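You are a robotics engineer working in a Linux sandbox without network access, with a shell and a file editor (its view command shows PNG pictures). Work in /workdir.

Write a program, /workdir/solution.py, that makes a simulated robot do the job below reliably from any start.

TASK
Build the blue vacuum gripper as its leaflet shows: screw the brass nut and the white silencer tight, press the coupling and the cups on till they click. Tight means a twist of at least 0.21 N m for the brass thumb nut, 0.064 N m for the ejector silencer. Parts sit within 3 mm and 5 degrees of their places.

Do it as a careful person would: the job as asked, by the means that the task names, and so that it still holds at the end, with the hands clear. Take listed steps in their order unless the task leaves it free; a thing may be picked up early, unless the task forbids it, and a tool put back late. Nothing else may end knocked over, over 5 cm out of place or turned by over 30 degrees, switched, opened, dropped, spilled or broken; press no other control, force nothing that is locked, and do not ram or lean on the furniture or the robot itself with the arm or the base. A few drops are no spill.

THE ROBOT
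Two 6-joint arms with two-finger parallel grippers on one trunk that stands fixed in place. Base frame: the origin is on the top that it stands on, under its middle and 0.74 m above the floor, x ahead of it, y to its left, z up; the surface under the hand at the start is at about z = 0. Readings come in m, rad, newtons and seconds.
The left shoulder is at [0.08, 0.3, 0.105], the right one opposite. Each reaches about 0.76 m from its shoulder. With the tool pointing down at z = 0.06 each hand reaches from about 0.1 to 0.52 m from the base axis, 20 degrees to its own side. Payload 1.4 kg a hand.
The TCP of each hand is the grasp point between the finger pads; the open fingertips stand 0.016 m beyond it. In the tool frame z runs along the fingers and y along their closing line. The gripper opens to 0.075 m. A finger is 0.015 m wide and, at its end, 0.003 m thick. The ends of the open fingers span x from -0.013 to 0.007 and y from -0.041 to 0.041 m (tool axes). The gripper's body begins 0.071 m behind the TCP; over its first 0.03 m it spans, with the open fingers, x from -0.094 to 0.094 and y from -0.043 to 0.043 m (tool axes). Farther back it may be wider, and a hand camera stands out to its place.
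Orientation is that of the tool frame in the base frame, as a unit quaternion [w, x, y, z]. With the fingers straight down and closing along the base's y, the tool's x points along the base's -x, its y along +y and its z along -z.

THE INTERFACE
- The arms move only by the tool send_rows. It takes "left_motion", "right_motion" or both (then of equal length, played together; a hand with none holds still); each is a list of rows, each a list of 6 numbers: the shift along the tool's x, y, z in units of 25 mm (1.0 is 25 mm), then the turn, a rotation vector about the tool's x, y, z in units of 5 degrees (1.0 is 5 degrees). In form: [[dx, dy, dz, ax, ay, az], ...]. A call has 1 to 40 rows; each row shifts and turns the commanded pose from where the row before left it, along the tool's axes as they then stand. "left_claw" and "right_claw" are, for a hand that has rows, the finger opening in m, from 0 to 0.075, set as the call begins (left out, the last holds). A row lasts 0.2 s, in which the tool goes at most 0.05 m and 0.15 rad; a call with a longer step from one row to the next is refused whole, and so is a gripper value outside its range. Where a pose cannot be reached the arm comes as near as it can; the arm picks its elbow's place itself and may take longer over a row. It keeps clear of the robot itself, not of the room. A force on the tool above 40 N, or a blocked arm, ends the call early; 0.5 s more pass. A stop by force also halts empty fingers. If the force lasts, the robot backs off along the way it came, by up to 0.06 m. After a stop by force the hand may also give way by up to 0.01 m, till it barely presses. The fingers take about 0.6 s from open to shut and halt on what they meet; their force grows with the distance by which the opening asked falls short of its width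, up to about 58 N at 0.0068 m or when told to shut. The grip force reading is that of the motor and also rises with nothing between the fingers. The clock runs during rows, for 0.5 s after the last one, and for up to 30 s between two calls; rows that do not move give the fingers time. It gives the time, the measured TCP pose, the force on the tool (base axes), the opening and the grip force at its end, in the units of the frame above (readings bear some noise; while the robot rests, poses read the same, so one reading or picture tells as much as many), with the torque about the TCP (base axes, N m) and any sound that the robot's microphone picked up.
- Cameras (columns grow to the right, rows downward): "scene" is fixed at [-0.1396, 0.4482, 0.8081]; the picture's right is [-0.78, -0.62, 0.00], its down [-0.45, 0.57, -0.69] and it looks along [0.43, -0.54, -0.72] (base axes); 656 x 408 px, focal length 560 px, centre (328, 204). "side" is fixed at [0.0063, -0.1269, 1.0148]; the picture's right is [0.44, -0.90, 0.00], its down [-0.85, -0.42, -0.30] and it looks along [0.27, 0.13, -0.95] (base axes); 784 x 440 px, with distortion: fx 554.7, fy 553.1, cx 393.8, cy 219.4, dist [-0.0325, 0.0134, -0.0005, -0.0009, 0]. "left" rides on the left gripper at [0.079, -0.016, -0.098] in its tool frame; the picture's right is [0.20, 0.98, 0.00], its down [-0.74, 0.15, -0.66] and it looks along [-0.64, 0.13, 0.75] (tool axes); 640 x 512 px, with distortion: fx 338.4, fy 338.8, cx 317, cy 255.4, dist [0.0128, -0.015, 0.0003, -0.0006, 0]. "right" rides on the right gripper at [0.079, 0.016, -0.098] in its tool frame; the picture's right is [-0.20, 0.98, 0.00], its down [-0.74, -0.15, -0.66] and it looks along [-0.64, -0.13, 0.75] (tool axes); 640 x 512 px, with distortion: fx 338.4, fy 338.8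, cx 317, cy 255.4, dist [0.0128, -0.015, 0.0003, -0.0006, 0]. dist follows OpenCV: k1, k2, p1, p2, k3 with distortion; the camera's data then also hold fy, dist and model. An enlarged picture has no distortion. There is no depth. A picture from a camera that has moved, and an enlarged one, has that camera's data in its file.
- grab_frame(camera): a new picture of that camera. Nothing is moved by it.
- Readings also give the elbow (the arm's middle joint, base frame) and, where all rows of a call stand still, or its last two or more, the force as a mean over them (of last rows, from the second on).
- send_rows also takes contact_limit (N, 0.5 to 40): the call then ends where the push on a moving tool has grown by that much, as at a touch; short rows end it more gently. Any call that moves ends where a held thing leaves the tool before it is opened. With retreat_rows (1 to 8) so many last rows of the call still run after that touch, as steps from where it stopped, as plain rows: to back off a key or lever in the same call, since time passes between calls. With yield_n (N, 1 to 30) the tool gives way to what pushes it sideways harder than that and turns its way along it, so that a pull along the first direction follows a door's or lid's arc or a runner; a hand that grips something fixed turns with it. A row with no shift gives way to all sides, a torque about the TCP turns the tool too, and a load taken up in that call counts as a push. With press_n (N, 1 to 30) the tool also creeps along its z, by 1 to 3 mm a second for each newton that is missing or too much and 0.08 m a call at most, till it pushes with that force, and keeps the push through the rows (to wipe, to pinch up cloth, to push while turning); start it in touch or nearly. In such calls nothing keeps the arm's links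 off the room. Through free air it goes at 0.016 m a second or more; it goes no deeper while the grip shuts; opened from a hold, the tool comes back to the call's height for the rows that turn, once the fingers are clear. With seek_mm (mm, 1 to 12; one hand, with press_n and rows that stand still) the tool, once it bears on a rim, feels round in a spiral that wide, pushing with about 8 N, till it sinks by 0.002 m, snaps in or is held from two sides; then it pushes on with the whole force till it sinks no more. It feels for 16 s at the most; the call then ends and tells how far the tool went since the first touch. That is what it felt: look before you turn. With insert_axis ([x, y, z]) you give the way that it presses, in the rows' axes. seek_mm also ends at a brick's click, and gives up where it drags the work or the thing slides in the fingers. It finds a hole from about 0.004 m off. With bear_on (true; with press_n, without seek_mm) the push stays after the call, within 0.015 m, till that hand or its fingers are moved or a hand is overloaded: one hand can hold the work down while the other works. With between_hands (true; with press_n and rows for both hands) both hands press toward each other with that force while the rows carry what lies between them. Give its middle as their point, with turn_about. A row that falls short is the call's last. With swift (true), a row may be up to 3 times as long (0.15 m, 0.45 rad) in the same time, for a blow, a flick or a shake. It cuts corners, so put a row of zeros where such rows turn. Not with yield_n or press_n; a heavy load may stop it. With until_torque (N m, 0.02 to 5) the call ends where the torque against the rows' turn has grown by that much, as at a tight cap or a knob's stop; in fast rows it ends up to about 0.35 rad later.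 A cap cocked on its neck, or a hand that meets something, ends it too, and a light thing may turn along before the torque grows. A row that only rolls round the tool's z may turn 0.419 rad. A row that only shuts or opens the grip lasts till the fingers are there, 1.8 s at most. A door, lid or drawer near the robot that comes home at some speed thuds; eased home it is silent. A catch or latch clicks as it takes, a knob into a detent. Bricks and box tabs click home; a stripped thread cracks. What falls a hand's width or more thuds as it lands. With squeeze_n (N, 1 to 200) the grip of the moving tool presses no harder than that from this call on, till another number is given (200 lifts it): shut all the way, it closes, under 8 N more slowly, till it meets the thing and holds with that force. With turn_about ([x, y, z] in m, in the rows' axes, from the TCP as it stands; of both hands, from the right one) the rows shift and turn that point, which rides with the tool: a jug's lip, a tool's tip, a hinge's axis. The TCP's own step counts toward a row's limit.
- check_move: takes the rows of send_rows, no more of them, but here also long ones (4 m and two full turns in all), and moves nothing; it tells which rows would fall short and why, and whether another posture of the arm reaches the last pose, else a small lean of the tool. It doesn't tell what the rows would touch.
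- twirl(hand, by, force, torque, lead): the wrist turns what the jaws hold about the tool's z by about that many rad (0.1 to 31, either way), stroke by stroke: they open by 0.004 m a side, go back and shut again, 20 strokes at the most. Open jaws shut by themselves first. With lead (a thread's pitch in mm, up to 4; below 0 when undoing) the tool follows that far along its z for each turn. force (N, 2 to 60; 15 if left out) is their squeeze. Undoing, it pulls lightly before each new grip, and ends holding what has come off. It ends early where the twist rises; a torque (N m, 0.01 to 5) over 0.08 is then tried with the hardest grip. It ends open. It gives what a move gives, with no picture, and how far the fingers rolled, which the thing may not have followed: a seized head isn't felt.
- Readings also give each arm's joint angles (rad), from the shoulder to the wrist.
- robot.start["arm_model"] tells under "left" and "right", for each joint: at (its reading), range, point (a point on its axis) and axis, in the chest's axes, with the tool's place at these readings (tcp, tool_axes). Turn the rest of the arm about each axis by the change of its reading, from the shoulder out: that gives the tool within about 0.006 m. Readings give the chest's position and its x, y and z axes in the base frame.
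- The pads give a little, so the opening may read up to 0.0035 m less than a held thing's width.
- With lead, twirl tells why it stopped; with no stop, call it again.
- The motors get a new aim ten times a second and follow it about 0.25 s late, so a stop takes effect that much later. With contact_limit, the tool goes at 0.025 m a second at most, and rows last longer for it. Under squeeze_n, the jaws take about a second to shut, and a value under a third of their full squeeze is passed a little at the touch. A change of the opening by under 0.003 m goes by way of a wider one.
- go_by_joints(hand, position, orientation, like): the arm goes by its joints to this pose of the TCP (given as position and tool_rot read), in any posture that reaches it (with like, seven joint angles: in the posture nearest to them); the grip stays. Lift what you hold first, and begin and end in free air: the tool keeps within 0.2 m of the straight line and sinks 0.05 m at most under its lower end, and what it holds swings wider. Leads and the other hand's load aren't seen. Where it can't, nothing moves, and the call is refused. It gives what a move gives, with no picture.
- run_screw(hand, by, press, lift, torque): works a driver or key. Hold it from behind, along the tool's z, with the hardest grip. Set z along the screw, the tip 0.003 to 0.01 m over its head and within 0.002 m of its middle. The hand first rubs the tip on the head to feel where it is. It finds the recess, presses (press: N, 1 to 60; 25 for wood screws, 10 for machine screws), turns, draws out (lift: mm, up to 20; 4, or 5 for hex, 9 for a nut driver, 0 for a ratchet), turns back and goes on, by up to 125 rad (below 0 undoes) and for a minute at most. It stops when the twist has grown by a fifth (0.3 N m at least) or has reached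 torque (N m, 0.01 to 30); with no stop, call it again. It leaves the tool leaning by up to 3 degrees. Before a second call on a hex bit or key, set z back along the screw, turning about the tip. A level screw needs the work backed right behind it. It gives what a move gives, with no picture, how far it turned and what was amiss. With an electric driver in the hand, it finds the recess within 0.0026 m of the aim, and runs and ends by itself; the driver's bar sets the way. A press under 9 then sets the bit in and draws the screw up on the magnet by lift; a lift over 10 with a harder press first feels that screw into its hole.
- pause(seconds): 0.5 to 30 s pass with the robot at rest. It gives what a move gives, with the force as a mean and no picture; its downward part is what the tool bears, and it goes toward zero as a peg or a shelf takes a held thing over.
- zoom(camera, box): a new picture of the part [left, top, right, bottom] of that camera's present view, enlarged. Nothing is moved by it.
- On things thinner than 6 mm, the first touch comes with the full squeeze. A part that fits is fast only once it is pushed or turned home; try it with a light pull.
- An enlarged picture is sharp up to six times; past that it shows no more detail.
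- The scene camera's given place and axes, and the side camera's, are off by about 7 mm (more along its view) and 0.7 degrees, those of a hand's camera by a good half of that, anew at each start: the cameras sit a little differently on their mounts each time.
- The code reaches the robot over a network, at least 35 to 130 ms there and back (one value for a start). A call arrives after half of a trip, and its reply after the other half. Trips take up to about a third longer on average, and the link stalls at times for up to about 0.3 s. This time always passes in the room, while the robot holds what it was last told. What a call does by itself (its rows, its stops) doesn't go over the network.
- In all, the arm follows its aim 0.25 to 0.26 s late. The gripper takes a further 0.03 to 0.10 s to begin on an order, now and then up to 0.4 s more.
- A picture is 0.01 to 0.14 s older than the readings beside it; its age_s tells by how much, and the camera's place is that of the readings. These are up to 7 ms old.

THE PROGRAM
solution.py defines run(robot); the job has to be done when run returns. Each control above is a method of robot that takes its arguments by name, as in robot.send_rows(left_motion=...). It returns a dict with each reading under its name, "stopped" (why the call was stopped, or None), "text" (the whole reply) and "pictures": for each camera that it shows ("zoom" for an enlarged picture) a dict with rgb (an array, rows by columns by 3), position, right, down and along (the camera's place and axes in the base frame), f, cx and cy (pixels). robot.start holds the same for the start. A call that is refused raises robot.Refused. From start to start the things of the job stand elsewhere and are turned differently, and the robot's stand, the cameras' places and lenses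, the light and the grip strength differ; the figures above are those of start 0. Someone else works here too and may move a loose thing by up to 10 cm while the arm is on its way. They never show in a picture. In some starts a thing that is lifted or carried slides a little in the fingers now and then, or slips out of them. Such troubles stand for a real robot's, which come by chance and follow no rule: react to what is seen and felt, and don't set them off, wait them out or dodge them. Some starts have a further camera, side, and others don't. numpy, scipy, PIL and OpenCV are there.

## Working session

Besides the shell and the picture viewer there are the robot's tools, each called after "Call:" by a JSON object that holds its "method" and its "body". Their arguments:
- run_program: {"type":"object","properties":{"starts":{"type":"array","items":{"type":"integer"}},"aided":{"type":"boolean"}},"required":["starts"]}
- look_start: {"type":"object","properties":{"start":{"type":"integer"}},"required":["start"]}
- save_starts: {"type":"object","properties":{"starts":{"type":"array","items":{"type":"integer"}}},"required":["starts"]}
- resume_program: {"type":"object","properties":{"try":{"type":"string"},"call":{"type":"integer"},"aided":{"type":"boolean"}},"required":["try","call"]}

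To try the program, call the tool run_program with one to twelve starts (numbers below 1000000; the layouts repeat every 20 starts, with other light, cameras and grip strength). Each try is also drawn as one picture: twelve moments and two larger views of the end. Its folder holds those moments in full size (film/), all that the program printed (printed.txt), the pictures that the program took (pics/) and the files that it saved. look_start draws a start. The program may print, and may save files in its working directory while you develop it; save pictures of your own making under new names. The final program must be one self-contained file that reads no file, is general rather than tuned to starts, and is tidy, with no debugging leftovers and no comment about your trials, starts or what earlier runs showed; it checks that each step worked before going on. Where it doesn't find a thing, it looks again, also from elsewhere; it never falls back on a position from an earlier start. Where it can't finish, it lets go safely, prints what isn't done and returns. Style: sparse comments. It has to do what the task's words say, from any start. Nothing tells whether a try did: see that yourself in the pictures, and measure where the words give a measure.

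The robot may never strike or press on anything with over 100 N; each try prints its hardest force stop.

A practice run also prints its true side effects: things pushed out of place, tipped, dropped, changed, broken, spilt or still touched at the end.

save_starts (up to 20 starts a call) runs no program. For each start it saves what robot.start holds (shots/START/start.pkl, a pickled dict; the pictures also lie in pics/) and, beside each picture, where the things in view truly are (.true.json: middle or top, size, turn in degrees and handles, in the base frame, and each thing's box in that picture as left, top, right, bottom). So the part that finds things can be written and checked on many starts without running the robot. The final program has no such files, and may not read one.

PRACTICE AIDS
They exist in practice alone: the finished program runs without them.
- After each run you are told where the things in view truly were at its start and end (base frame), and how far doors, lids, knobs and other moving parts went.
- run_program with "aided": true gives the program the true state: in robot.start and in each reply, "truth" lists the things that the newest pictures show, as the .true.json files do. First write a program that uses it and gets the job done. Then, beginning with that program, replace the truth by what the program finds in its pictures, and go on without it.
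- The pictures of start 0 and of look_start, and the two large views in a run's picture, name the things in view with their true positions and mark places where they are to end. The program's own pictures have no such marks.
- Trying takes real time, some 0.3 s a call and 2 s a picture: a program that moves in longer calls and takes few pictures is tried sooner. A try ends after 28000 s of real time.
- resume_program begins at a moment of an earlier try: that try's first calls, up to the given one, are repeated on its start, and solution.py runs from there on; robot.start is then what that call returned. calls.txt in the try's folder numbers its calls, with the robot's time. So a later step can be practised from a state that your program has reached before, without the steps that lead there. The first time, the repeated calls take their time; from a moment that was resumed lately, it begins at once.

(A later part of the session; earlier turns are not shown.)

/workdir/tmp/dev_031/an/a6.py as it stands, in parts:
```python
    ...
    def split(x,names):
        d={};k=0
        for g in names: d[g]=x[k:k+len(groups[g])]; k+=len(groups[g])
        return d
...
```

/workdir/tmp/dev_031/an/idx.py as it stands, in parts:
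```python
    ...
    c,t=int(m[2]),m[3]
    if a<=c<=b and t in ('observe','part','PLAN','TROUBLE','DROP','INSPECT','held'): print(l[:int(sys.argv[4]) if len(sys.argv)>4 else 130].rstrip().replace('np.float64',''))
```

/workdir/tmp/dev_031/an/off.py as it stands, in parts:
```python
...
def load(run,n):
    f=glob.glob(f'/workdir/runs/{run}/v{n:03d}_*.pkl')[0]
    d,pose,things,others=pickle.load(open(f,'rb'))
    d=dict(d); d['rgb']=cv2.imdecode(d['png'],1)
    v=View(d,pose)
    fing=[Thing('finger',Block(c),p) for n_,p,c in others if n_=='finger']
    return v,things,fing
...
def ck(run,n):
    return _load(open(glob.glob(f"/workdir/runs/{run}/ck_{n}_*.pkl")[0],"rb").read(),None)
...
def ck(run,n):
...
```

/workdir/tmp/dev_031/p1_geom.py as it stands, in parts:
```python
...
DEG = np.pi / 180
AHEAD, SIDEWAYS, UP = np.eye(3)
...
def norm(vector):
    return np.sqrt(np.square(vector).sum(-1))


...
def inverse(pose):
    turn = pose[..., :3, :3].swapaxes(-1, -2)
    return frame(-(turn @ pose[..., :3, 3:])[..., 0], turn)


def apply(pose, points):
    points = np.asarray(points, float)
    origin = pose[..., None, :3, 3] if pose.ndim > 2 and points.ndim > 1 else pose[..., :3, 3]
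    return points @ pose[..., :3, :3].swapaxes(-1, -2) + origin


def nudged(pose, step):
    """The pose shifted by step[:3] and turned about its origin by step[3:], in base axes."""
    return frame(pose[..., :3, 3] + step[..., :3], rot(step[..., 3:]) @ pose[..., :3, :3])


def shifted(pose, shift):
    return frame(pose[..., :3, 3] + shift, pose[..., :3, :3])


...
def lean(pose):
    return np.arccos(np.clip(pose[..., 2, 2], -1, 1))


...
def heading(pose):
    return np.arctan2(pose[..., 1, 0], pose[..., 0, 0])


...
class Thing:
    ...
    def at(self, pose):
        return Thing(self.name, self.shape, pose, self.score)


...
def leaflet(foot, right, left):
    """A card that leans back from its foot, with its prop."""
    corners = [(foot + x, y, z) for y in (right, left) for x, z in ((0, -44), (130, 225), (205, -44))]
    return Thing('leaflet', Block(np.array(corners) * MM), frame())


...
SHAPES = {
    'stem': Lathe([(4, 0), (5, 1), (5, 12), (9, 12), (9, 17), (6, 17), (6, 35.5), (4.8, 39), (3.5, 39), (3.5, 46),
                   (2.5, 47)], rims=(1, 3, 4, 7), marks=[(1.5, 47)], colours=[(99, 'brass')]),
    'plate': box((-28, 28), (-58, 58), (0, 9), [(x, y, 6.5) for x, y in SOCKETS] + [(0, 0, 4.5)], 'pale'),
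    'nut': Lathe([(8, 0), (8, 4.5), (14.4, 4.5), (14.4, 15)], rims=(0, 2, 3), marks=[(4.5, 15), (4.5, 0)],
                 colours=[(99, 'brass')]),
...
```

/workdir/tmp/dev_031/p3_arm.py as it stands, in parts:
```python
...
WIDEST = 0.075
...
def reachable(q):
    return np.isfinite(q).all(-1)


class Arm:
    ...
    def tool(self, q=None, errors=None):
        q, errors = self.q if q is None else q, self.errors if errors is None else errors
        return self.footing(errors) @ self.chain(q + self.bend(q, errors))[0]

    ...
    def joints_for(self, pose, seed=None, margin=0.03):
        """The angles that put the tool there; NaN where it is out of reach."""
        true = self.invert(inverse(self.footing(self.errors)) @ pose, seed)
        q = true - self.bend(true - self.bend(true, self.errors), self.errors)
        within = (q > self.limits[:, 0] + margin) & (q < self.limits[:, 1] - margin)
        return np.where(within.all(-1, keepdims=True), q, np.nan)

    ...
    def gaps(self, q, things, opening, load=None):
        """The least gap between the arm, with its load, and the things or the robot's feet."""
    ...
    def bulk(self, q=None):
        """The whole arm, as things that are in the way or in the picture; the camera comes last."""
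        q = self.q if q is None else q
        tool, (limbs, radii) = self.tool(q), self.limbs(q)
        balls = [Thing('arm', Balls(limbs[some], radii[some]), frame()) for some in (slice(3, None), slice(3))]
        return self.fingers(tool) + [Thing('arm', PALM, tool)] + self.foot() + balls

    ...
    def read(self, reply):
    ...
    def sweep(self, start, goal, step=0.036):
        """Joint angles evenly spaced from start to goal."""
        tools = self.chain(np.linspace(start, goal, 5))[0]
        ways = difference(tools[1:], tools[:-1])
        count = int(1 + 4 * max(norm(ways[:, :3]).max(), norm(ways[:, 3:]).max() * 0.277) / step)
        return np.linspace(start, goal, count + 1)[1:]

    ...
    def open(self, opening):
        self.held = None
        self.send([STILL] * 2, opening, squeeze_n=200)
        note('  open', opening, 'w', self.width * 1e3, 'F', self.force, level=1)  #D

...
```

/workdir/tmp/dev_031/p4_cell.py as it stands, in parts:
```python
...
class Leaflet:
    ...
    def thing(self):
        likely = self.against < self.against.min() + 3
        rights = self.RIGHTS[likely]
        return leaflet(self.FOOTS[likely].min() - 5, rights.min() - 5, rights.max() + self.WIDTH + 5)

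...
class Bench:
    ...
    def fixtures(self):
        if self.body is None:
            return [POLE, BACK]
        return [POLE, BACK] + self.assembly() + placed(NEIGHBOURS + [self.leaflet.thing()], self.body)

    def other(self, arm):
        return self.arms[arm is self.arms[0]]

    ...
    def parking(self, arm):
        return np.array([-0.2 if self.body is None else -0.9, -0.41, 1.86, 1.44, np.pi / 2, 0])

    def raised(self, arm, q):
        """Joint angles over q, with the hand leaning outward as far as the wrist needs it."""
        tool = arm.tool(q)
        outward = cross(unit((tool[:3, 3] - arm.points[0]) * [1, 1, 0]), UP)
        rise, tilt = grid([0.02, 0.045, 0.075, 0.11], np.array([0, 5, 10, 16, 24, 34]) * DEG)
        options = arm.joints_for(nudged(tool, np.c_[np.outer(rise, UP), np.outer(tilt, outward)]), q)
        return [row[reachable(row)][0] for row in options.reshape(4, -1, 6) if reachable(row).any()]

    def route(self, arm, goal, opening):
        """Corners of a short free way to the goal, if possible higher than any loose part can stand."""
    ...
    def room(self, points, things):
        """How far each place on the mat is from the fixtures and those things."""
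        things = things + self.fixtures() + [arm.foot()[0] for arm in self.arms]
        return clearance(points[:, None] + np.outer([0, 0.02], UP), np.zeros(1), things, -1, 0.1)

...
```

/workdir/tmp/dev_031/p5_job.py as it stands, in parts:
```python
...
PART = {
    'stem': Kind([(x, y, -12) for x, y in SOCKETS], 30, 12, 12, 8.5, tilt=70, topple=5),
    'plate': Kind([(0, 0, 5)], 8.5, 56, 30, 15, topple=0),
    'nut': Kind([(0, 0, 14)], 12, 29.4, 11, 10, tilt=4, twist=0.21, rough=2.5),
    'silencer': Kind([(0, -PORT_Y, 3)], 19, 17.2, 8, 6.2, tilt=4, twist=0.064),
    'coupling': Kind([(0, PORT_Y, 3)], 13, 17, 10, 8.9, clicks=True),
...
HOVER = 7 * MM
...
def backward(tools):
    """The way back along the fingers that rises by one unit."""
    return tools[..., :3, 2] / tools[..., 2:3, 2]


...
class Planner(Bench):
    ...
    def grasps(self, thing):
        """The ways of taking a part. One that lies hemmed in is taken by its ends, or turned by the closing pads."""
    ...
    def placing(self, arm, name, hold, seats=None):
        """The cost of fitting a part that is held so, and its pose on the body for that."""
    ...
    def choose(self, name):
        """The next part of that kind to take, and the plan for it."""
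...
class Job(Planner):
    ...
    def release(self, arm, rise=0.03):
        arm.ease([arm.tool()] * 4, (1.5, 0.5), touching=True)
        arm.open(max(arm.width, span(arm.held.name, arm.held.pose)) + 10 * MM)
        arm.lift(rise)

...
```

View /tmp/v.png

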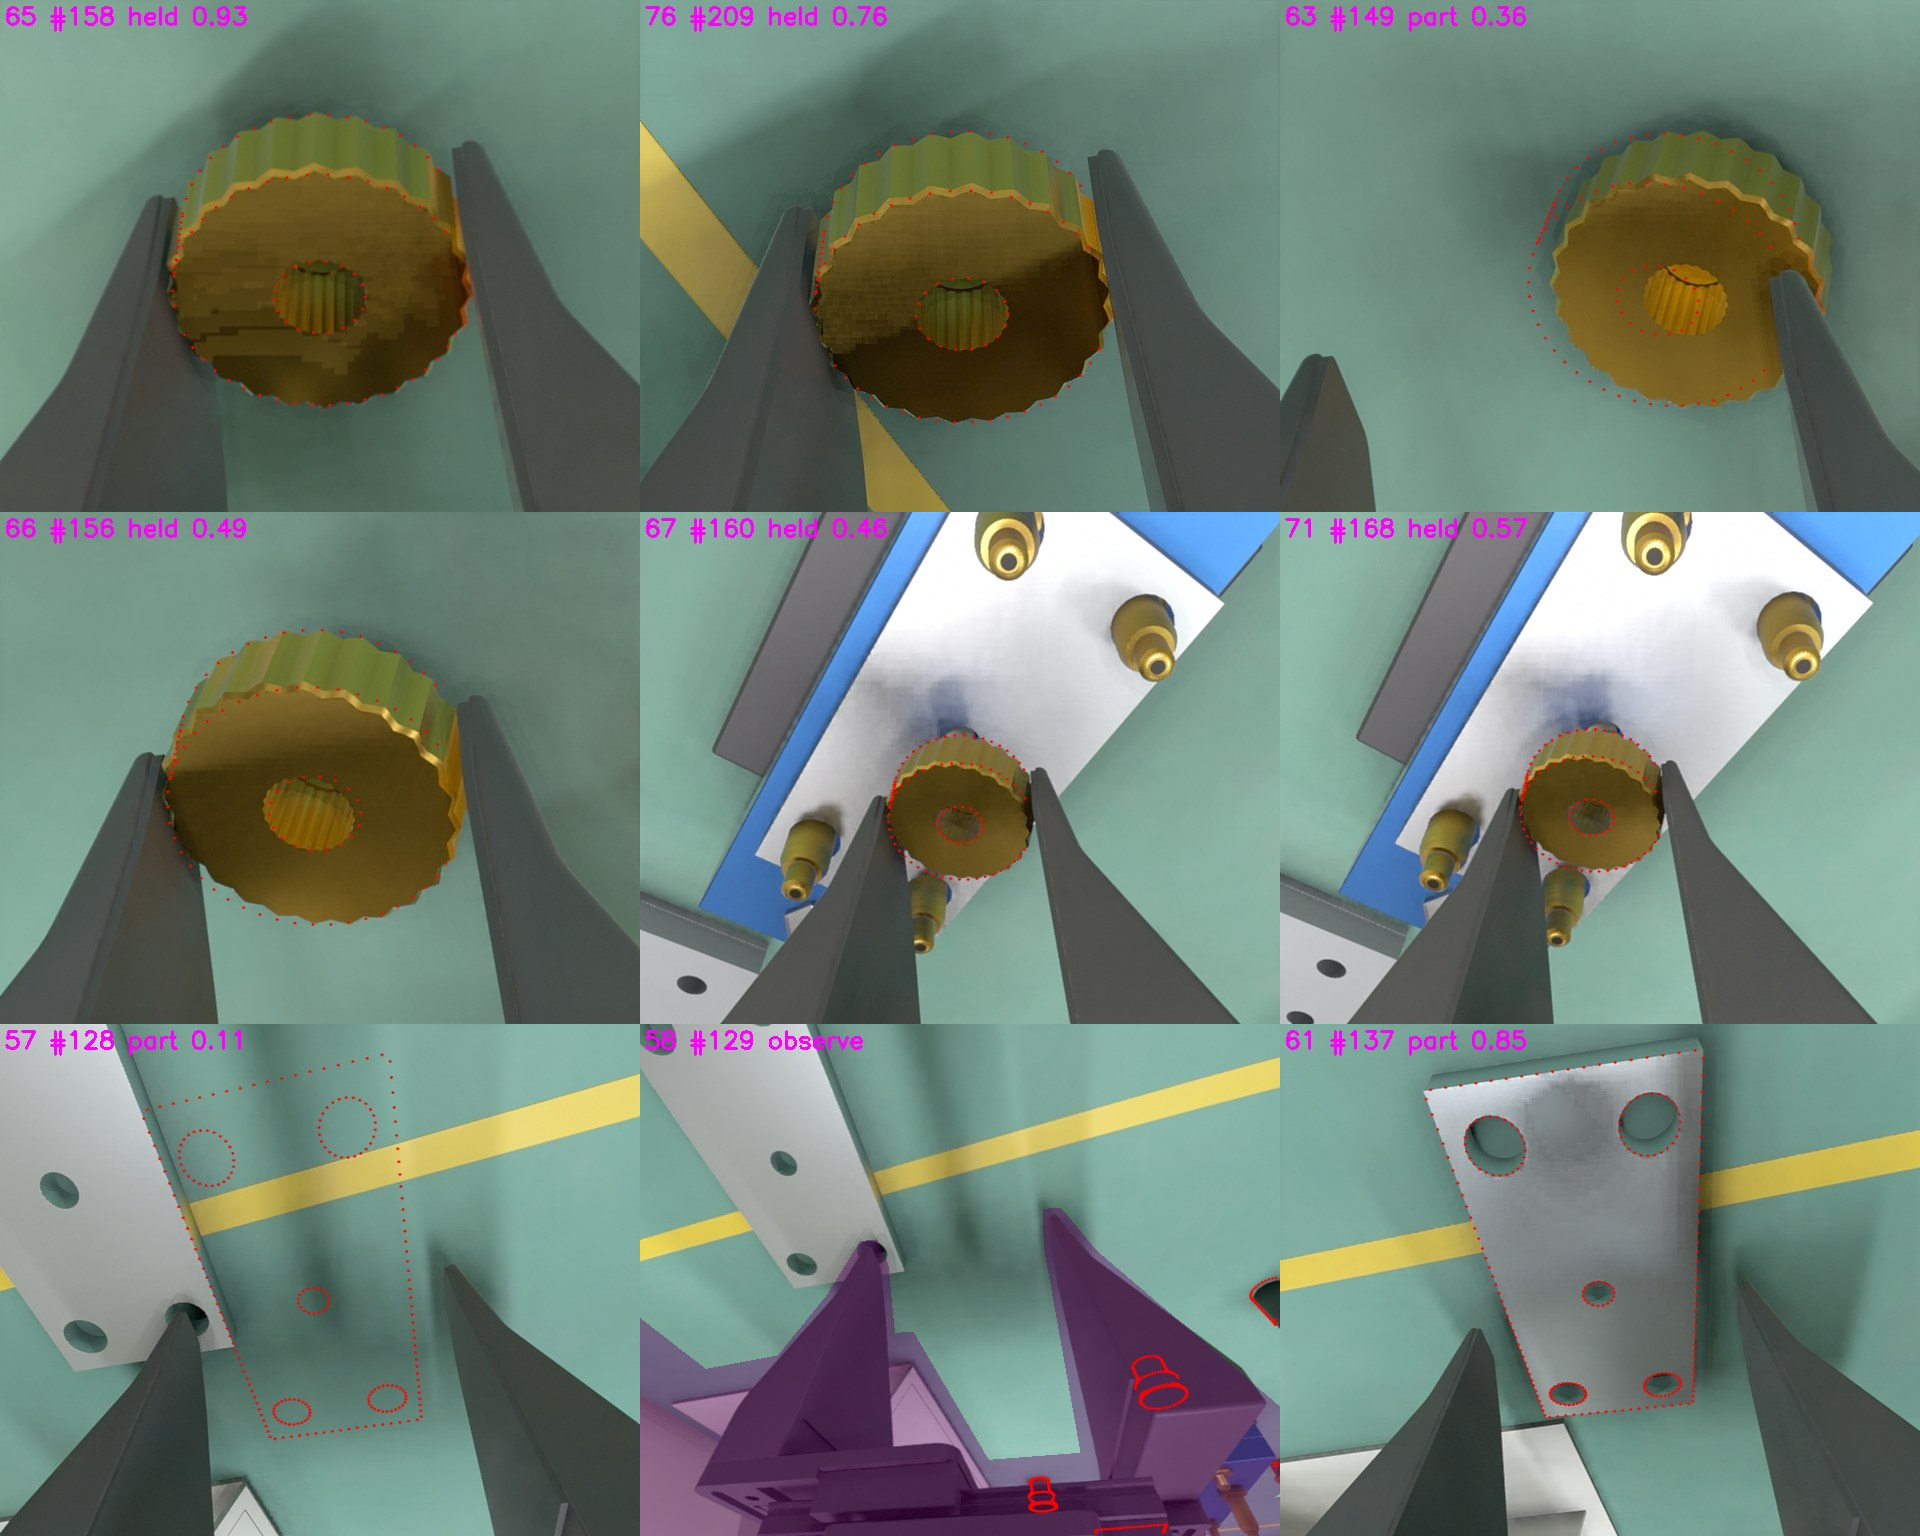

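```bash
cd /workdir && awk '/#14[5-9]\]|#15[0-9]\]|#16[0-9]\]|#17[0-5]\]/' runs/031_start138/log.txt | sed 's/np.float64//g; s/  */ /g' | grep -vE "MARK|seen-nom|travel" | cut -c1-165
```

```text
 [281 #145] moved 3 [ 0.4 -0. 1. 4. -4. -0.1] F [-1.1 1.4 -1.6] M [ 0.04 -0.01 -0.02] w 65.6 None
[281 #146] body right 0.81 114 [-0.1 -0.9 -0.5 8.9 -6.3 -2.8]
[281 #146] INSPECT plate [0.88 0.89 0.88 0.32] 145 height 1.39 was 0.201
[281 #146] PLAN nut direct [ 137.9 -228.1 7.5]mm right 10.6 tilt 10 None
 [289 #147] moved 11 [ 0.2 0.3 1.4 12.1 -5.7 6.9] F [1.2 1.2 0.8] M [0.06 0. 0.02] w 43.8 None
 [290 #148] moved 2 [ -0.6 -2.4 -0. -11.3 6.3 -2.2] F [-0.1 -0.1 1.1] M [-0.06 0.07 0.01] w 43.8 None
[290 #149] part nut [0.36, 0.17] 32 [ 138.3 -219.7 -1. ]mm [ 0.4 8.4 -1. 0.1 0. 0. ]
 [290 #150] blob pale plate 0 [372.8 54.3 4.5]mm [0.99 0. 0.04 0.5 ]
 [290 #150] blob orange cup 0 [ 153.1 -156.5 12. ]mm [0.96 0. 1. 1. ]
 [290 #150] blob brass nut 0 [ 136.9 -217.2 7.5]mm [0.96 0.01 0.84 1. ]
 [290 #150] blob dark coupling 0 [ 271.3 -187.4 11.9]mm [0.95 0.05 0.37 1. ]
 [290 #150] blob dark coupling 90 [ 366.1 -220.8 8.5]mm [0. 0.06 0.23 1. ]
[290 #150] observe right 165 ['rac0', 'sil0', 'cup0', 'cou0', 'cup0', 'cup0', 'cup0', 'nut0']
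[290 #151] part nut [0.88, 0.51] 84 [ 137.4 -216.7 -0.6]mm [ 0.48 0.48 -0.62 0.94 0.77 0. ]
 [296 #152] eased [-0.1 -2.2 -0.5 -9.6 -1.5 -2.2] F [1.1 0.8 0.2] e [ 1.4 0. -3.7 -3.2 -7.2 -1.5] None
 [297 #153] moved 2 [ 0.4 0.6 -0.1 -0. -2.5 -2.9] F [ 0.1 -1. 2.2] M [-0.12 0.01 -0.02] w 43.8 None
[297 #153] in tool [ 0.6 -0.4 2. -0.7 1.9 -3.3]
 [299 #154] shut 28 w 29.9 26.3 F [-0.2 1. 1.7]
 [300 #155] moved 3 [ 2.2 1.9 -0.2 8.6 -11.2 0.7] F [ 0.7 -0.5 -3.5] M [ 0.05 -0.08 0.01] w 29.9 None
[300 #156] held nut [0.49, 0.47, 0.49] 28 43 [ 1.6 -0.1 22.8]mm [ 0.2 -0.1 -0.6 -1.2 -2.4 -0. ] axis [ 2.3 -1.2]
 [305 #157] moved 2 [ 0. 0.4 -0.9 2. -2.2 0.4] F [-0.3 -0.6 -3.2] M [ 0.01 -0.02 0.04] w 29.9 None
 [310 #158] moved 24 [ 0.4 -3. -1. -8.6 6.3 -13.9] F [-1.2 -2.1 -1.3] M [-0.06 -0.04 -0.04] w 29.9 None
 [312 #159] moved 1 [-0.8 -0.2 -0.6 -8.3 5.7 0.2] F [ 0.5 -1.1 0.7] M [-0.09 0.02 -0.03] w 29.9 None
[312 #160] held nut [0.46, 0.43, 0.46] 28 41 [ 1.6 -0.1 22.7]mm [ 0.1 -0. -0.1 -0.6 -5.4 -0. ] axis [ 7.7 -1.8]
[312 #160] body right 0.88 53 [ -1.2 1.3 -0.9 10. -10.6 -3. ]
[312 #160] align nut [-1.8 -1. 18. -8.5 10.4 -1.5]
 [318 #161] eased [-0.6 1.3 -1.1 0.5 7.4 4.9] F [1. 2.4 0.2] e [-1. -5.9 3. -1.4 6. 3.9] None
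[318 #162] held nut [0.54, 0.52, 0.54] 28 49 [ 1.7 -0.2 22.7]mm [ 0.1 -0. -0. -0.9 -2.9 -0. ] axis [10.6 -2.7]
[318 #162] body right 0.85 53 [ 0. 0.4 -0.6 7.9 -10.3 -5.9]
[318 #162] align nut [-2.4 1.4 14. 0.1 11. 2.8]
 [325 #163] eased [ 0.6 0.9 9.9 14. -10.2 2. ] F [0.3 1.4 3.5] e [ 0.5 17.3 21.1 -21. 1. 2.3] None
[325 #163] peck nut [-0. 0. 0.]mm miss [ 0.9 1.2 11.9]mm F [0.3 1.4 3.5] 
 [328 #164] eased [-0.5 0.4 10. 11. -7. 2. ] F [2.1 1. 6.7] e [ -0.9 17.5 21.6 -26.1 1.6 0.9] None
[328 #164] peck nut [-0. 0. 0.]mm miss [-0.3 0.7 12. ]mm F [2.1 1. 6.7] 
 [331 #165] eased [-0. -0.6 9.9 14.8 -8.4 3.8] F [-0.3 -0.9 3.5] e [ 3. 22.9 15.4 -21.4 2.8 6.6] None
[331 #165] peck nut [-0.9 0.8 0. ]mm miss [-0.7 0.6 11.9]mm F [-0.3 -0.9 3.5] 
 [334 #166] eased [-0.5 0.4 9.9 12.1 -9.2 4.6] F [1.3 1.9 6.5] e [ -1.4 20.1 18.2 -22.9 0.7 3. ] None
[334 #166] peck nut [ 0.9 -0.8 0. ]mm miss [ 0.6 -0.2 11.9]mm F [1.3 1.9 6.5] 
 [336 #167] eased [ 0.7 0.2 0. 12.1 -9.2 6.4] F [-1.5 -2. -1.5] e [ 1.6 12.6 -13.4 16.2 0.7 7.9] None
[336 #168] held nut [0.57, 0.57, 0.57] 28 52 [ 1.6 -0.2 22.7]mm [-0.11 -0.01 0.07 -0.49 -1.08 -0.01] axis [11.7 -3.2]
[336 #168] body right 0.86 49 [-0.4 -0.2 -0.9 4.2 -5.7 -6.4]
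[336 #168] align nut [-0.4 0.8 15.5 10.1 -6.4 6.4]
 [343 #169] eased [-0. -0.8 10.2 6.2 -3.6 -2.1] F [1.5 1.6 5.1] e [ 2.7 14.3 25.8 -32.9 1.2 0.6] None
[343 #169] peck nut [-0. 0. 0.]mm miss [ 0.1 -0.7 12.2]mm F [1.5 1.6 5.1] 
 [346 #170] eased [-1.1 0.3 10.6 5.1 -1.1 0.5] F [0.8 0.6 4.7] e [ -2.1 11.9 29.9 -37.2 2.4 -1.6] None
[346 #170] peck nut [ 0. -0.7 0. ]mm miss [-1.1 -0.2 12.6]mm F [0.8 0.6 4.7] 
 [349 #171] eased [ 1.4 0.1 7. 0.9 -5.8 -1.9] F [0.6 1.7 2.4] e [ 1.4 3.9 23.1 -22.5 -3.9 -0.5] None
[349 #171] peck nut [0.6 0.7 0. ]mm miss [2.2 0.9 9. ]mm F [0.6 1.7 2.4] 
[349 #171] span -192 height 8.99
 [351 #172] shut 53.6 w 29.5 54.7 F [0.1 0.4 1.9]
 [356 #173] moved 24 [ 0.1 -1.2 -0.1 -3.9 9.4 3.1] F [3.1 3.9 1.3] M [-0.23 0.16 0.05] w 29.5 None
[356 #173] wind 269 h 8.32 twist 0.0266 of 0.356 M [-230. 160. 50.] F [31. 39. 13.] e [ 0.6 -10.8 21.5 -18.2 4.2 13.9] w 29.5 54.1 
 [358 #174] open 0.0434 w 43.7 F [0.8 1.25 1.05]
 [361 #175] moved 13 [ 0.4 -1.3 1.1 -6. 3.7 -1.8] F [2.6 3.2 1.2] M [-0.01 0.1 -0.02] w 43.7 None
```

```bash
cd /workdir && for s in 142 143 145; do python - <<E
import re
L=[re.sub(' +',' ',l.rstrip()) for l in open('/workdir/runs/031_start$s/log.txt') if not l.startswith(' ')]
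blocks=[];cur=[]
for l in L:
    if 'MARK' in l: blocks.append(cur);cur=[]
    cur.append(l)
blocks.append(cur)
b=max(blocks,key=lambda b:sum('peck cup' in l for l in b))
print('== $s')
for l in b:
    if re.search('PLAN|held|press|in tool',l): print(l[:150])
print(' '.join('('+re.search(r'miss \[(.*?)\]',l)[1].strip()+')' for l in b if 'peck' in l))
E
done
```

```text
== 142
[749 #382] PLAN cup direct [ 540. -258. 12.]mm right 7.4 tilt 30 None
[770 #390] in tool [ 0.2 -0.5 0.7 1.7 -2.7 -0.9]
[773 #393] held cup [0.33, 0.89, 0.89] 2 118 [11.4 1. 26.5]mm [ 1.3 1. 0.4 -38. 13.2 22.1] axis [-508.8 -43.9]
[779 #397] held cup [0.73, 0.73, 0.73] 2 93 [10.9 0.9 27.4]mm [-0.5 -0.13 0.91 -0.48 -0.1 0.29] axis [-508.7 -44.5]
[782 #399] held cup [0.7, 0.69, 0.7] 2 89 [10.6 0.8 27.8]mm [-0.3 -0.1 0.4 0.9 -3.3 -0.4] axis [-505.9 -43.5]
[797 #405] held cup [0.63, 0.66, 0.66] 2 84 [10.5 0.8 27.9]mm [-0.07 -0.02 0.1 0.13 -1.04 -0.24] axis [-505. -43.3]
[824 #415] held cup [0.61, 0.64, 0.64] 28 82 [10.5 0.8 27.9]mm [ 0.01 -0.01 0.03 1.02 1.09 -0.61] axis [-506. -42.1]
[851 #424] held cup [0.65, 0.66, 0.66] 2 84 [10.4 0.7 28. ]mm [-0.1 -0.1 0.1 2. -0.6 -1.1] axis [-505.5 -39.8]
[862 #428] press 6 [ 1.8 -1.1 -1.2]mm F [2.6 3.5 6.8] snap
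(0.9 -0.1 6.) (-1.2 -0.8 7.4) (1.4 0. 7.3) (-0.4 -0.3 7.2) (0.5 0.4 6.1) (-1.4 0.7 7.5) (-1.1 -1.2 7.3) (1.8 0.2 6.6) (-1. -0.9 7.5) (2.4 -1.2 5.9) (-0.6 1.8 7.3) (-1.4 -0.4 7.4) (2. 0.6 6.7) (-0. 0.6 6.5) (-0.1 -1.3 7.1) (1.4 1.3 6.6) (-0.7 -2. 7.2) (1.8 -0.6 5.9) (-1.5 1.2 7.) (-0.4 -1.2 7.3) (2.9 1.6 7.4) (0.8 -0.1 2.1)
== 143
[885 #466] PLAN cup direct [340.6 147.9 12. ]mm left 4.7 tilt 10 None
[903 #474] in tool [-0.6 1. -0.4 -0.9 -1.7 1.4]
[906 #477] held cup [0.91, 0.91, 0.91] 2 73 [-2.5 0.7 27.2]mm [ 1.2 0.7 -0.3 -26.3 6.1 -4.7] axis [170.6 -26.7]
[914 #481] held cup [0.74, 0.75, 0.74] 2 61 [-2.7 0.6 27.5]mm [-0.2 -0.1 0.3 3.3 2.2 0.5] axis [168.5 -23.3]
[917 #483] held cup [0.73, 0.77, 0.77] 2 63 [-2.6 0.6 27.4]mm [ 0.1 -0.1 -0.1 9.4 -0.2 1.7] axis [168.7 -13.8]
[932 #489] held cup [0.75, 0.68, 0.75] 2 61 [-2.7 0.9 27.4]mm [ -0.1 0.3 -0. -11.6 -1.7 -2. ] axis [170.4 -25.6]
[959 #499] held cup [0.76, 0.76, 0.76] 2 62 [-2.6 0.9 27.3]mm [ 0.1 0. -0.1 2.1 1.3 0.3] axis [169.2 -23.4]
[983 #508] held cup [0.68, 0.67, 0.68] 2 56 [-2.5 0.9 27.3]mm [ 0.1 -0. -0. 2.9 4.2 0.4] axis [165. -20.5]
[994 #512] press 6 [-1. 0.3 -0. ]mm F [-0.7 3. 4.2] snap
(-0.7 -1.6 8.8) (0.7 -0.3 8.9) (0.1 -0.4 8.5) (0.7 -0.6 8.4) (0.8 -2.3 8.3) (-0.1 -1.1 8.5) (-0.4 1.1 8.5) (-0.9 -2. 8.6) (1.8 -0.6 7.3) (-1.6 1.3 8.5) (0.6 -2.4 8.4) (1.9 0.2 6.2) (-1.7 -1.7 8.6) (1.2 -2. 8.4) (-0.2 0.3 8.5) (-1.4 -1.3 8.6) (1.4 1.3 8.6) (-0.9 2.6 8.4) (0.9 -3.9 8.4) (0.2 2.2 8.7) (-1.7 -0.4 8.8) (2.4 -0.2 2.1)
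== 145
[668 #363] PLAN cup direct [467.7 -21.8 12. ]mm left 5.2 tilt 0 None
[690 #372] in tool [ 0.8 -0.7 -1.9 4.7 4. 1.3]
[693 #375] held cup [0.32, 0.51, 0.58] 28 54 [ 1.8 -0.5 24.6]mm [ 0.5 -0.5 -3.8 26.4 2.6 -0.1] axis [-4.5 26.4]
[708 #379] held cup [0.87, 0.89, 0.89] 2 85 [ 2.4 -1.2 24.3]mm [ 0.6 -0.7 -0.3 37.3 21.5 -0.5] axis [-25.9 63.7]
[711 #381] held cup [0.91, 0.89, 0.91] 2 86 [ 2.3 -1.2 24.4]mm [-0.1 0. 0. 3.4 -0.6 -0.1] axis [-25.3 67.1]
[726 #387] held cup [0.89, 0.9, 0.9] 2 81 [ 2.1 -1.1 24.4]mm [-0.2 0.1 0. -4.5 -0.6 0.2] axis [-24.7 62.6]
[753 #397] held cup [0.88, 0.89, 0.89] 2 81 [ 2.1 -1. 24.4]mm [-0. 0.1 -0. -1.6 -0.6 0.1] axis [-24.1 61. ]
[758 #399] press 6 [-0.6 -1.6 -0.4]mm F [ 0.5 -2.1 6.1] snap
(1.1 -0.7 7.1) (1. -0.5 7.) (-0.6 0.6 8.) (1.5 -0.2 6.9) (0.4 -1.3 7.1) (0.9 -1.3 7.6) (-0.2 1. 8.) (-0.2 -1.5 5.7) (-0. 1.4 8.1) (-0.9 -0. 8.1) (1.4 -0.9 7.) (-0.6 1.5 8.2) (-0.2 -2.1 3.8)
```

```bash
cd /workdir && cat dev/an/lay.py; ls runs/031_start145/ck_* | head -12; cat > /tmp/t3.py <<'E'
exec(open('/workdir/dev/an/off.py').read())
np.set_printoptions(precision=3,suppress=True)
j=ck('031_start145',133)
print(j.body[:3,3],j.leaflet.thing().shape.corners[[0,3]])
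for t in j.loose: print(t.name,t.middle)
for a in j.arms: print(a.q,a.tool()[:3,3])
E
python /tmp/t3.py
```

```text
exec(open('/workdir/dev/an/off.py').read())
import json,time,copy
np.set_printoptions(precision=3,suppress=True,linewidth=200)
LOG=[]
def note(*a,level=0): LOG.append(a)
BODIES={}
for c,ls in (((0.34,-0.055),(0,1,2,5,9,10,13,14,15,17)),((0.34,-0.155),(4,16,19)),((0.29,-0.105),(6,11,18)),((0.29,-0.155),(7,8)),((0.29,-0.055),(12,)),((0.24,-0.155),(3,))):
    for l in ls: BODIES[l]=c
NAMES={'cup stem':'stem','clamp plate':'plate','brass thumb nut':'nut','ejector silencer':'silencer','hose coupling':'coupling','suction cup':'cup'}
def layout(L):
    j=ck('022_start32',263)
    j.body=frame([*BODIES[L],BODY_TOP]); j.fitted=[]; j.started=None; j.outlooks={}; j.setbacks=0; j.barred=[]
    for a in j.arms: a.motor=j.parking(a); a.drag=np.zeros(6); a.held=None
    T={}
    for f in glob.glob(f'/workdir/shots/{L}/pics/*.true.json'):
        for t in json.load(open(f))['things']:
            if t['name'] in NAMES: T[(t['name'],tuple(t['centre']))]=t
    j.loose=[]
    for t in T.values():
        n=NAMES[t['name']]
        if t['tilt']>40: pose=on_mat(n,RESTS[n][1:][np.argmin([abs(np.sin(np.arctan2(*r[1::-1,2])-t['yaw']*DEG)) for r in RESTS[n][1:]])],np.array(t['centre']))
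        else: pose=frame([*t['centre'][:2],0])@spun((t['yaw']-90)*DEG)
        j.loose.append(Thing(n,SHAPES[n],pose,1.0))
    j.lay_out_mat(); j.doubt[:]=0
    return j
def simulate(j,names=PART,verbose=True):
    out=[]
    for name in names:
        for _ in range(12):
            if not j.free_seats(name): break
            LOG.clear()
            try: thing,plan=j.choose(name)
            except Trouble as t:
                out.append((name,'FAIL')); 
                for s in j.free_seats(name): j.fitted.append(Thing(name,SHAPES[name],s))
                break
            out.append(LOG[-1][1:])
            j.loose.remove(thing)
            if plan.release is None: j.fitted.append(thing.at(j.placing(plan.arm,name,plan.hold)[1]))
            else: j.loose.append(thing.at(plan.rest))
    return out
runs/031_start145/ck_101_stem.pkl
runs/031_start145/ck_123_plate.pkl
runs/031_start145/ck_129_plate.pkl
runs/031_start145/ck_133_plate.pkl
runs/031_start145/ck_146_plate.pkl
runs/031_start145/ck_171_nut.pkl
runs/031_start145/ck_257_silencer.pkl
runs/031_start145/ck_316_coupling.pkl
runs/031_start145/ck_340_cup.pkl
runs/031_start145/ck_363_cup.pkl
runs/031_start145/ck_37_stem.pkl
runs/031_start145/ck_403_cup.pkl
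[ 0.34  -0.056  0.045] [[ 0.175 -0.213 -0.044]
 [ 0.175  0.232 -0.044]]
cup [ 0.373 -0.207  0.012]
coupling [ 0.315 -0.263  0.012]
rack [0.379 0.135 0.011]
cup [ 0.468 -0.022  0.012]
cup [ 0.231 -0.004  0.012]
silencer [ 0.151 -0.07   0.015]
cup [ 0.126 -0.168  0.012]
nut [ 0.22  -0.265  0.008]
[-0.269  0.211  1.298  1.463  1.408 -0.474] [ 0.368 -0.38   0.2  ]
[-0.891 -0.417  1.855  1.455  1.579  0.009] [0.165 0.413 0.194]
```

View /workdir/runs/031_start145/film.png

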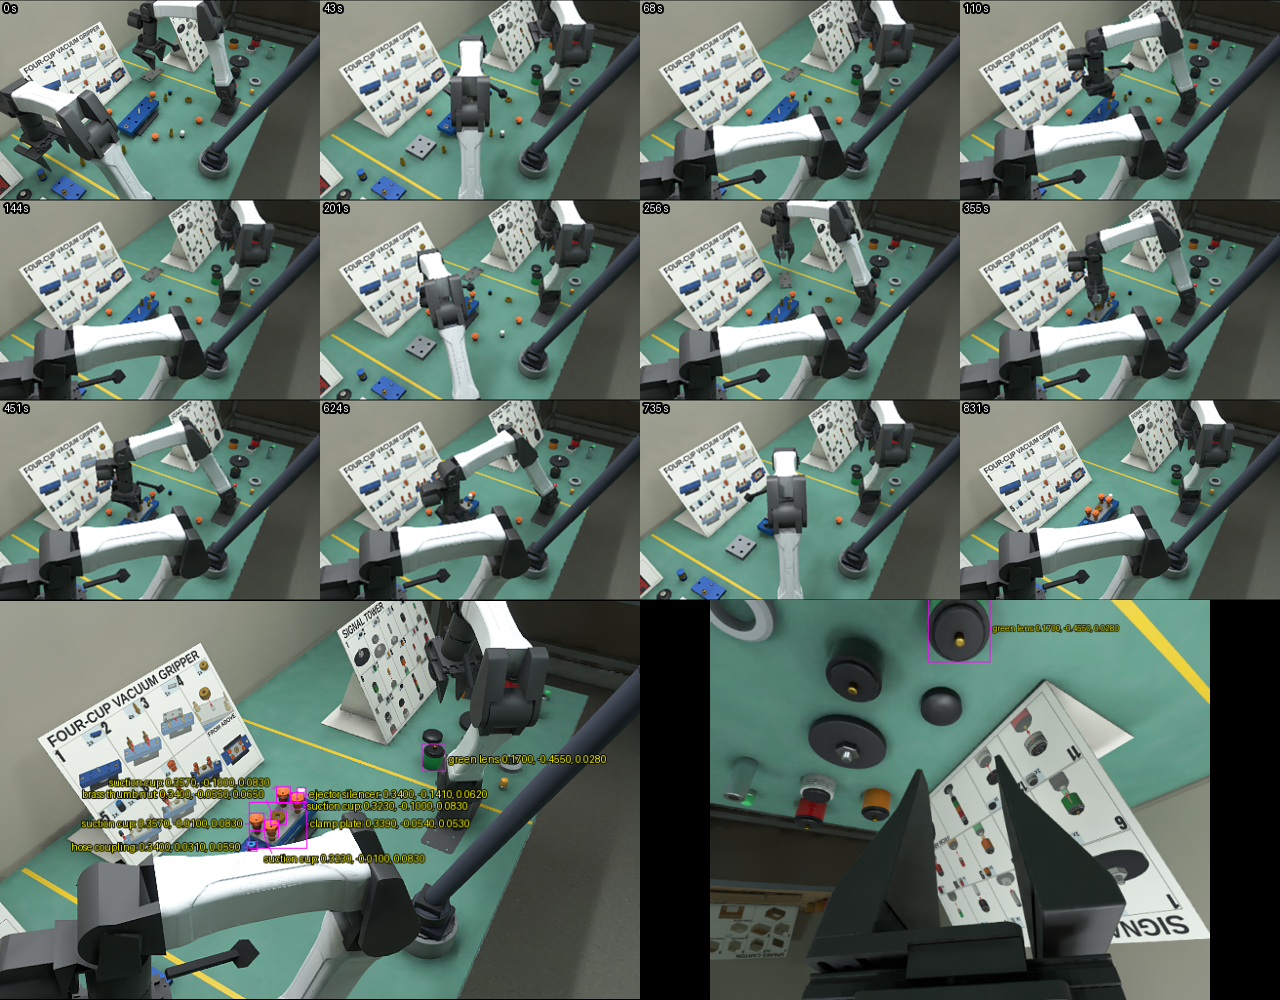

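```bash
cd /workdir && cat > /tmp/t3.py <<'E'
exec(open('/workdir/dev/an/off.py').read())
np.set_printoptions(precision=3,suppress=True,linewidth=200)
def note(*a,level=0): print(*a)
j=ck('031_start145',133); j.barred=[]; j.setbacks=0
v,th,_=load('031_start145',59)
pose=[p for n,p in th if n=='plate'][0]; print(pose[:3,3],heading(pose)/DEG)
t=Thing('plate',SHAPES['plate'],pose); j.loose.append(t)
for p in j.grasps(t): print(p.arm.side,round(p.cost,1),round(180-lean(p.grasp)/DEG),p.grasp[:3,3],round(j.placing(p.arm,'plate',p.hold)[0],1))
thing,plan=j.choose('plate'); arm=plan.arm
goal=arm.joints_for(shifted(plan.grasp, backward(plan.grasp) * plan.rise)); print(goal,arm.limits.T)
for q in [goal]+j.raised(arm,goal): print(q,arm.tool(q)[:3,3],arm.gaps(q[None],j.fixtures()+j.loose,WIDEST),[ (x.name,arm.gaps(q[None],[x],WIDEST)[0].round(4)) for x in j.fixtures() if arm.gaps(q[None],[x],WIDEST)[0]<0.012 and x.name in('leaflet','neighbour')])
print(arm.gaps(arm.sweep(arm.q,goal,0.012),j.fixtures()+j.loose,WIDEST))
E
python /tmp/t3.py
```

```text
[ 0.517 -0.397 -0.001] -4.406624972111242
right 4.0 0 [ 0.517 -0.396  0.018] 3.3
right 4.2 10 [ 0.517 -0.395  0.019] inf
right 7.0 0 [ 0.517 -0.4    0.018] 3.1
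right 11.4 10 [ 0.518 -0.393  0.019] 2.7
right 7.2 10 [ 0.517 -0.398  0.019] inf
right 7.0 0 [ 0.518 -0.393  0.018] 3.4
right 7.3 10 [ 0.518 -0.391  0.019] inf
PLAN plate direct [ 0.517 -0.397  0.004] right 7.3 tilt 0 None
[-0.118  0.921  0.869  1.432  1.572 -1.526] [[-2.583 -1.536  0.035 -1.536  0.035 -2.059]
 [ 3.019  2.059  3.054  1.536  3.107  2.059]]
[-0.118  0.921  0.869  1.432  1.572 -1.526] [ 0.517 -0.396  0.035] [0.01] []
[-0.116  0.802  1.01   1.323  1.58  -1.523] [ 0.517 -0.396  0.055] [0.012] [('leaflet', np.float64(0.0118))]
[-0.116  0.811  0.894  1.43   1.58  -1.524] [ 0.517 -0.396  0.08 ] [0.018] []
[-0.114  0.712  0.96   1.377  1.588 -1.522] [ 0.517 -0.396  0.11 ] [0.017] []
[-0.111  0.608  1.015  1.32   1.599 -1.52 ] [ 0.517 -0.396  0.145] [0.016] []
[ 0.026  0.023  0.019  0.016  0.014  0.013  0.013  0.013  0.014  0.014  0.018  0.021  0.013  0.011  0.003 -0.007 -0.017 -0.023 -0.025 -0.027 -0.028 -0.03  -0.025 -0.018 -0.011 -0.004  0.002  0.009
  0.01 ]
```

```bash
cd /workdir && cat >> /tmp/t3.py <<'E'
print('---')
things=j.fixtures()+j.loose+j.other(arm).bulk()
def why(q): return [(x.name,i,arm.gaps(q[None],[x],WIDEST)[0].round(4)) for i,x in enumerate(things) if arm.gaps(q[None],[x],WIDEST)[0]<0.008]
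for a in [arm.q]+j.raised(arm,arm.q):
  for b in j.raised(arm,goal)[-1:]:
    p=arm.sweep(a,b,0.012); g=arm.gaps(p,things,WIDEST); print(arm.tool(a)[:3,3],g.min().round(4),g.argmin(),len(g),why(p[g.argmin()]))
try: print(j.route(arm,goal,WIDEST))
except Trouble as t: print(t)
E
python /tmp/t3.py | sed -n '/---/,$p'
```

```text
---
[ 0.368 -0.38   0.2  ] -0.0235 23 29 [('leaflet', 14, np.float64(-0.0235))]
[ 0.368 -0.38   0.22 ] -0.0233 23 29 [('leaflet', 14, np.float64(-0.0233))]
[ 0.368 -0.38   0.245] -0.0226 23 29 [('leaflet', 14, np.float64(-0.0226))]
[ 0.368 -0.38   0.275] -0.0217 23 29 [('leaflet', 14, np.float64(-0.0217))]
[ 0.368 -0.38   0.31 ] -0.0193 24 30 [('leaflet', 14, np.float64(-0.0193))]
no free way for the right arm
```

```bash
cd /workdir && cat > dev/an/moved.py <<'E'
exec(open('/workdir/dev/an/off.py').read())
import time
np.set_printoptions(precision=3,suppress=True,linewidth=200)
LOG=[]
def note(*a,level=0): LOG.append(a)
RUNS=[f'031_start{k}' for k in range(136,148)]+[f'030_start{k}' for k in (128,129,132,133,134,135)]+['028_start110','028_start111']
def case(seed):
    rng=np.random.default_rng(seed); run=RUNS[seed%20]
    name=rng.choice(['plate','plate','nut','silencer','coupling','cup','stem'])
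    f=rng.choice(sorted(glob.glob(f'/workdir/runs/{run}/ck_*_{name}.pkl'))); j=ck(run,f.split('_')[-2]); j.barred=[]; j.setbacks=0
    ts=[t for t in j.loose if t.name==name]
    if not ts or j.started: return None
    t=ts[rng.integers(len(ts))]; j.loose=[x for x in j.loose if x.name!=name or x is t]
    for _ in range(50):
        a=rng.uniform(0,7); p=nudged(t.pose,np.r_[rng.uniform(.05,.1)*np.array([np.cos(a),np.sin(a),0]),0,0,rng.uniform(-.3,.3)])
        pts=apply(p,t.shape.corners if name!='plate' else t.shape.lines[:,:3])*[1,1,0]+[0,0,.005]
        if j.room(pts,[x for x in j.loose if x is not t]).min()>GAP and min(norm(p[:2,3]-a.points[0,:2]) for a in j.arms)<.52 and p[0,3]>0.02: break
    else: return None
    t.pose=p; return run,j,t
GAP=0.012
def trial(j,name):
    out=[]
    for _ in range(8):
        try:
            thing,plan=j.choose(name); arm=plan.arm; out.append(LOG[-1][2][:3])
            o=j.other(arm); o.motor=j.parking(o)
            goal=arm.joints_for(shifted(plan.grasp, backward(plan.grasp) * plan.rise))
            j.barred.append(plan); j.route(arm,goal,WIDEST); j.barred.pop()
            arm.motor=arm.joints_for(shifted(plan.grasp,backward(plan.grasp)*.02)); arm.drag=np.zeros(6); arm.width=PART[name].width
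            if not reachable(arm.motor): arm.motor=goal
            j.loose.remove(thing); arm.held=thing.at(plan.hold)
            if plan.release is None:
                seat=j.placing(arm,name,plan.hold)[1]; to=shifted(j.body @ seat @ inverse(plan.hold), UP * (PART[name].entry + HOVER))
            else: to=shifted(plan.release@inverse(plan.hold),UP*.015)
            try: j.route(arm,arm.joints_for(to),arm.width)
            except Trouble: return out+['NO CARRY']
            arm.held=None; arm.motor=arm.joints_for(to)
            if plan.release is None: return out
            j.loose.append(thing.at(plan.rest))
        except Trouble as t:
            out.append(str(t)[:8]); j.setbacks+=.5
            if not any(x.name==name for x in j.loose): j.loose.append(T)
    return out+['FAIL']
if __name__=='__main__':
  n=0
  for seed in (range(int(sys.argv[1]),int(sys.argv[2])) if len(sys.argv)==3 else map(int,sys.argv[2:])):
    c=case(seed)
    if c is None: continue
    run,j,T=c; t0=time.process_time(); m=T.middle; r=trial(j,T.name); n+=1
    if r not in(['dir'],['shi','dir']) or time.process_time()-t0>25: print(seed,run,T.name,m[:2],(inverse(j.body)@T.pose)[:2,3],r,round(time.process_time()-t0),flush=True)
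  print('n',n)
E
(OMP_NUM_THREADS=1 timeout 560 python dev/an/moved.py 0 400 > /tmp/m1.txt 2>&1 &) ; OMP_NUM_THREADS=1 timeout 560 python dev/an/moved.py 1000 1400 > /tmp/m2.txt 2>&1; sleep 5; cat /tmp/m1.txt /tmp/m2.txt | cut -c1-190
```

```text
6 031_start142 silencer [0.075 0.03 ] [-0.267  0.081] ['dir', 'no free ', 'shi', 'NO CARRY'] 19
24 031_start140 nut [ 0.073 -0.038] [-0.267  0.015] ['shi', 'NO CARRY'] 13
27 031_start143 plate [ 0.156 -0.376] [-0.086 -0.219] ['no hand ', 'no hand ', 'no hand ', 'no hand ', 'no hand ', 'no hand ', 'no hand ', 'no hand ', 'FAIL'] 11
172 030_start128 nut [ 0.071 -0.211] [-0.219 -0.056] ['no hand ', 'no hand ', 'no hand ', 'no hand ', 'no hand ', 'no hand ', 'no hand ', 'no hand ', 'FAIL'] 93
223 031_start139 nut [ 0.1   -0.239] [-0.238 -0.081] ['no hand ', 'no hand ', 'no hand ', 'no hand ', 'no hand ', 'no hand ', 'no hand ', 'no hand ', 'FAIL'] 88
1039 028_start111 silencer [ 0.07  -0.029] [-0.22   0.074] ['dir', 'NO CARRY'] 8
1043 031_start139 coupling [ 0.047 -0.224] [-0.292 -0.065] ['no hand ', 'no hand ', 'no hand ', 'no hand ', 'no hand ', 'no hand ', 'no hand ', 'no hand ', 'FAIL'] 87
1050 031_start146 nut [ 0.027 -0.083] [-0.262  0.026] ['shi', 'NO CARRY'] 15
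1052 030_start128 coupling [ 0.091 -0.397] [-0.199 -0.241] ['no hand ', 'no hand ', 'no hand ', 'no hand ', 'no hand ', 'no hand ', 'no hand ', 'no hand ', 'FAIL'] 61
1067 031_start143 plate [ 0.259 -0.375] [ 0.016 -0.221] ['no hand ', 'no hand ', 'no hand ', 'no hand ', 'no hand ', 'no hand ', 'no hand ', 'no hand ', 'FAIL'] 7
1089 031_start145 plate [ 0.514 -0.382] [ 0.175 -0.326] ['dir', 'no free ', 'no hand ', 'no hand ', 'no hand ', 'no hand ', 'no hand ', 'no hand ', 'no hand ', 'FAIL'] 13
1092 030_start128 stem [ 0.053 -0.208] [-0.237 -0.052] ['dir', 'no free ', 'no hand ', 'no hand ', 'no hand ', 'no hand ', 'no hand ', 'no hand ', 'no hand ', 'FAIL'] 78
1102 031_start138 nut [ 0.082 -0.225] [-0.209 -0.124] ['no hand ', 'no hand ', 'no hand ', 'no hand ', 'no hand ', 'no hand ', 'no hand ', 'no hand ', 'FAIL'] 85
1147 031_start143 plate [ 0.229 -0.474] [-0.015 -0.319] ['no hand ', 'no hand ', 'no hand ', 'no hand ', 'no hand ', 'no hand ', 'no hand ', 'no hand ', 'FAIL'] 7
```

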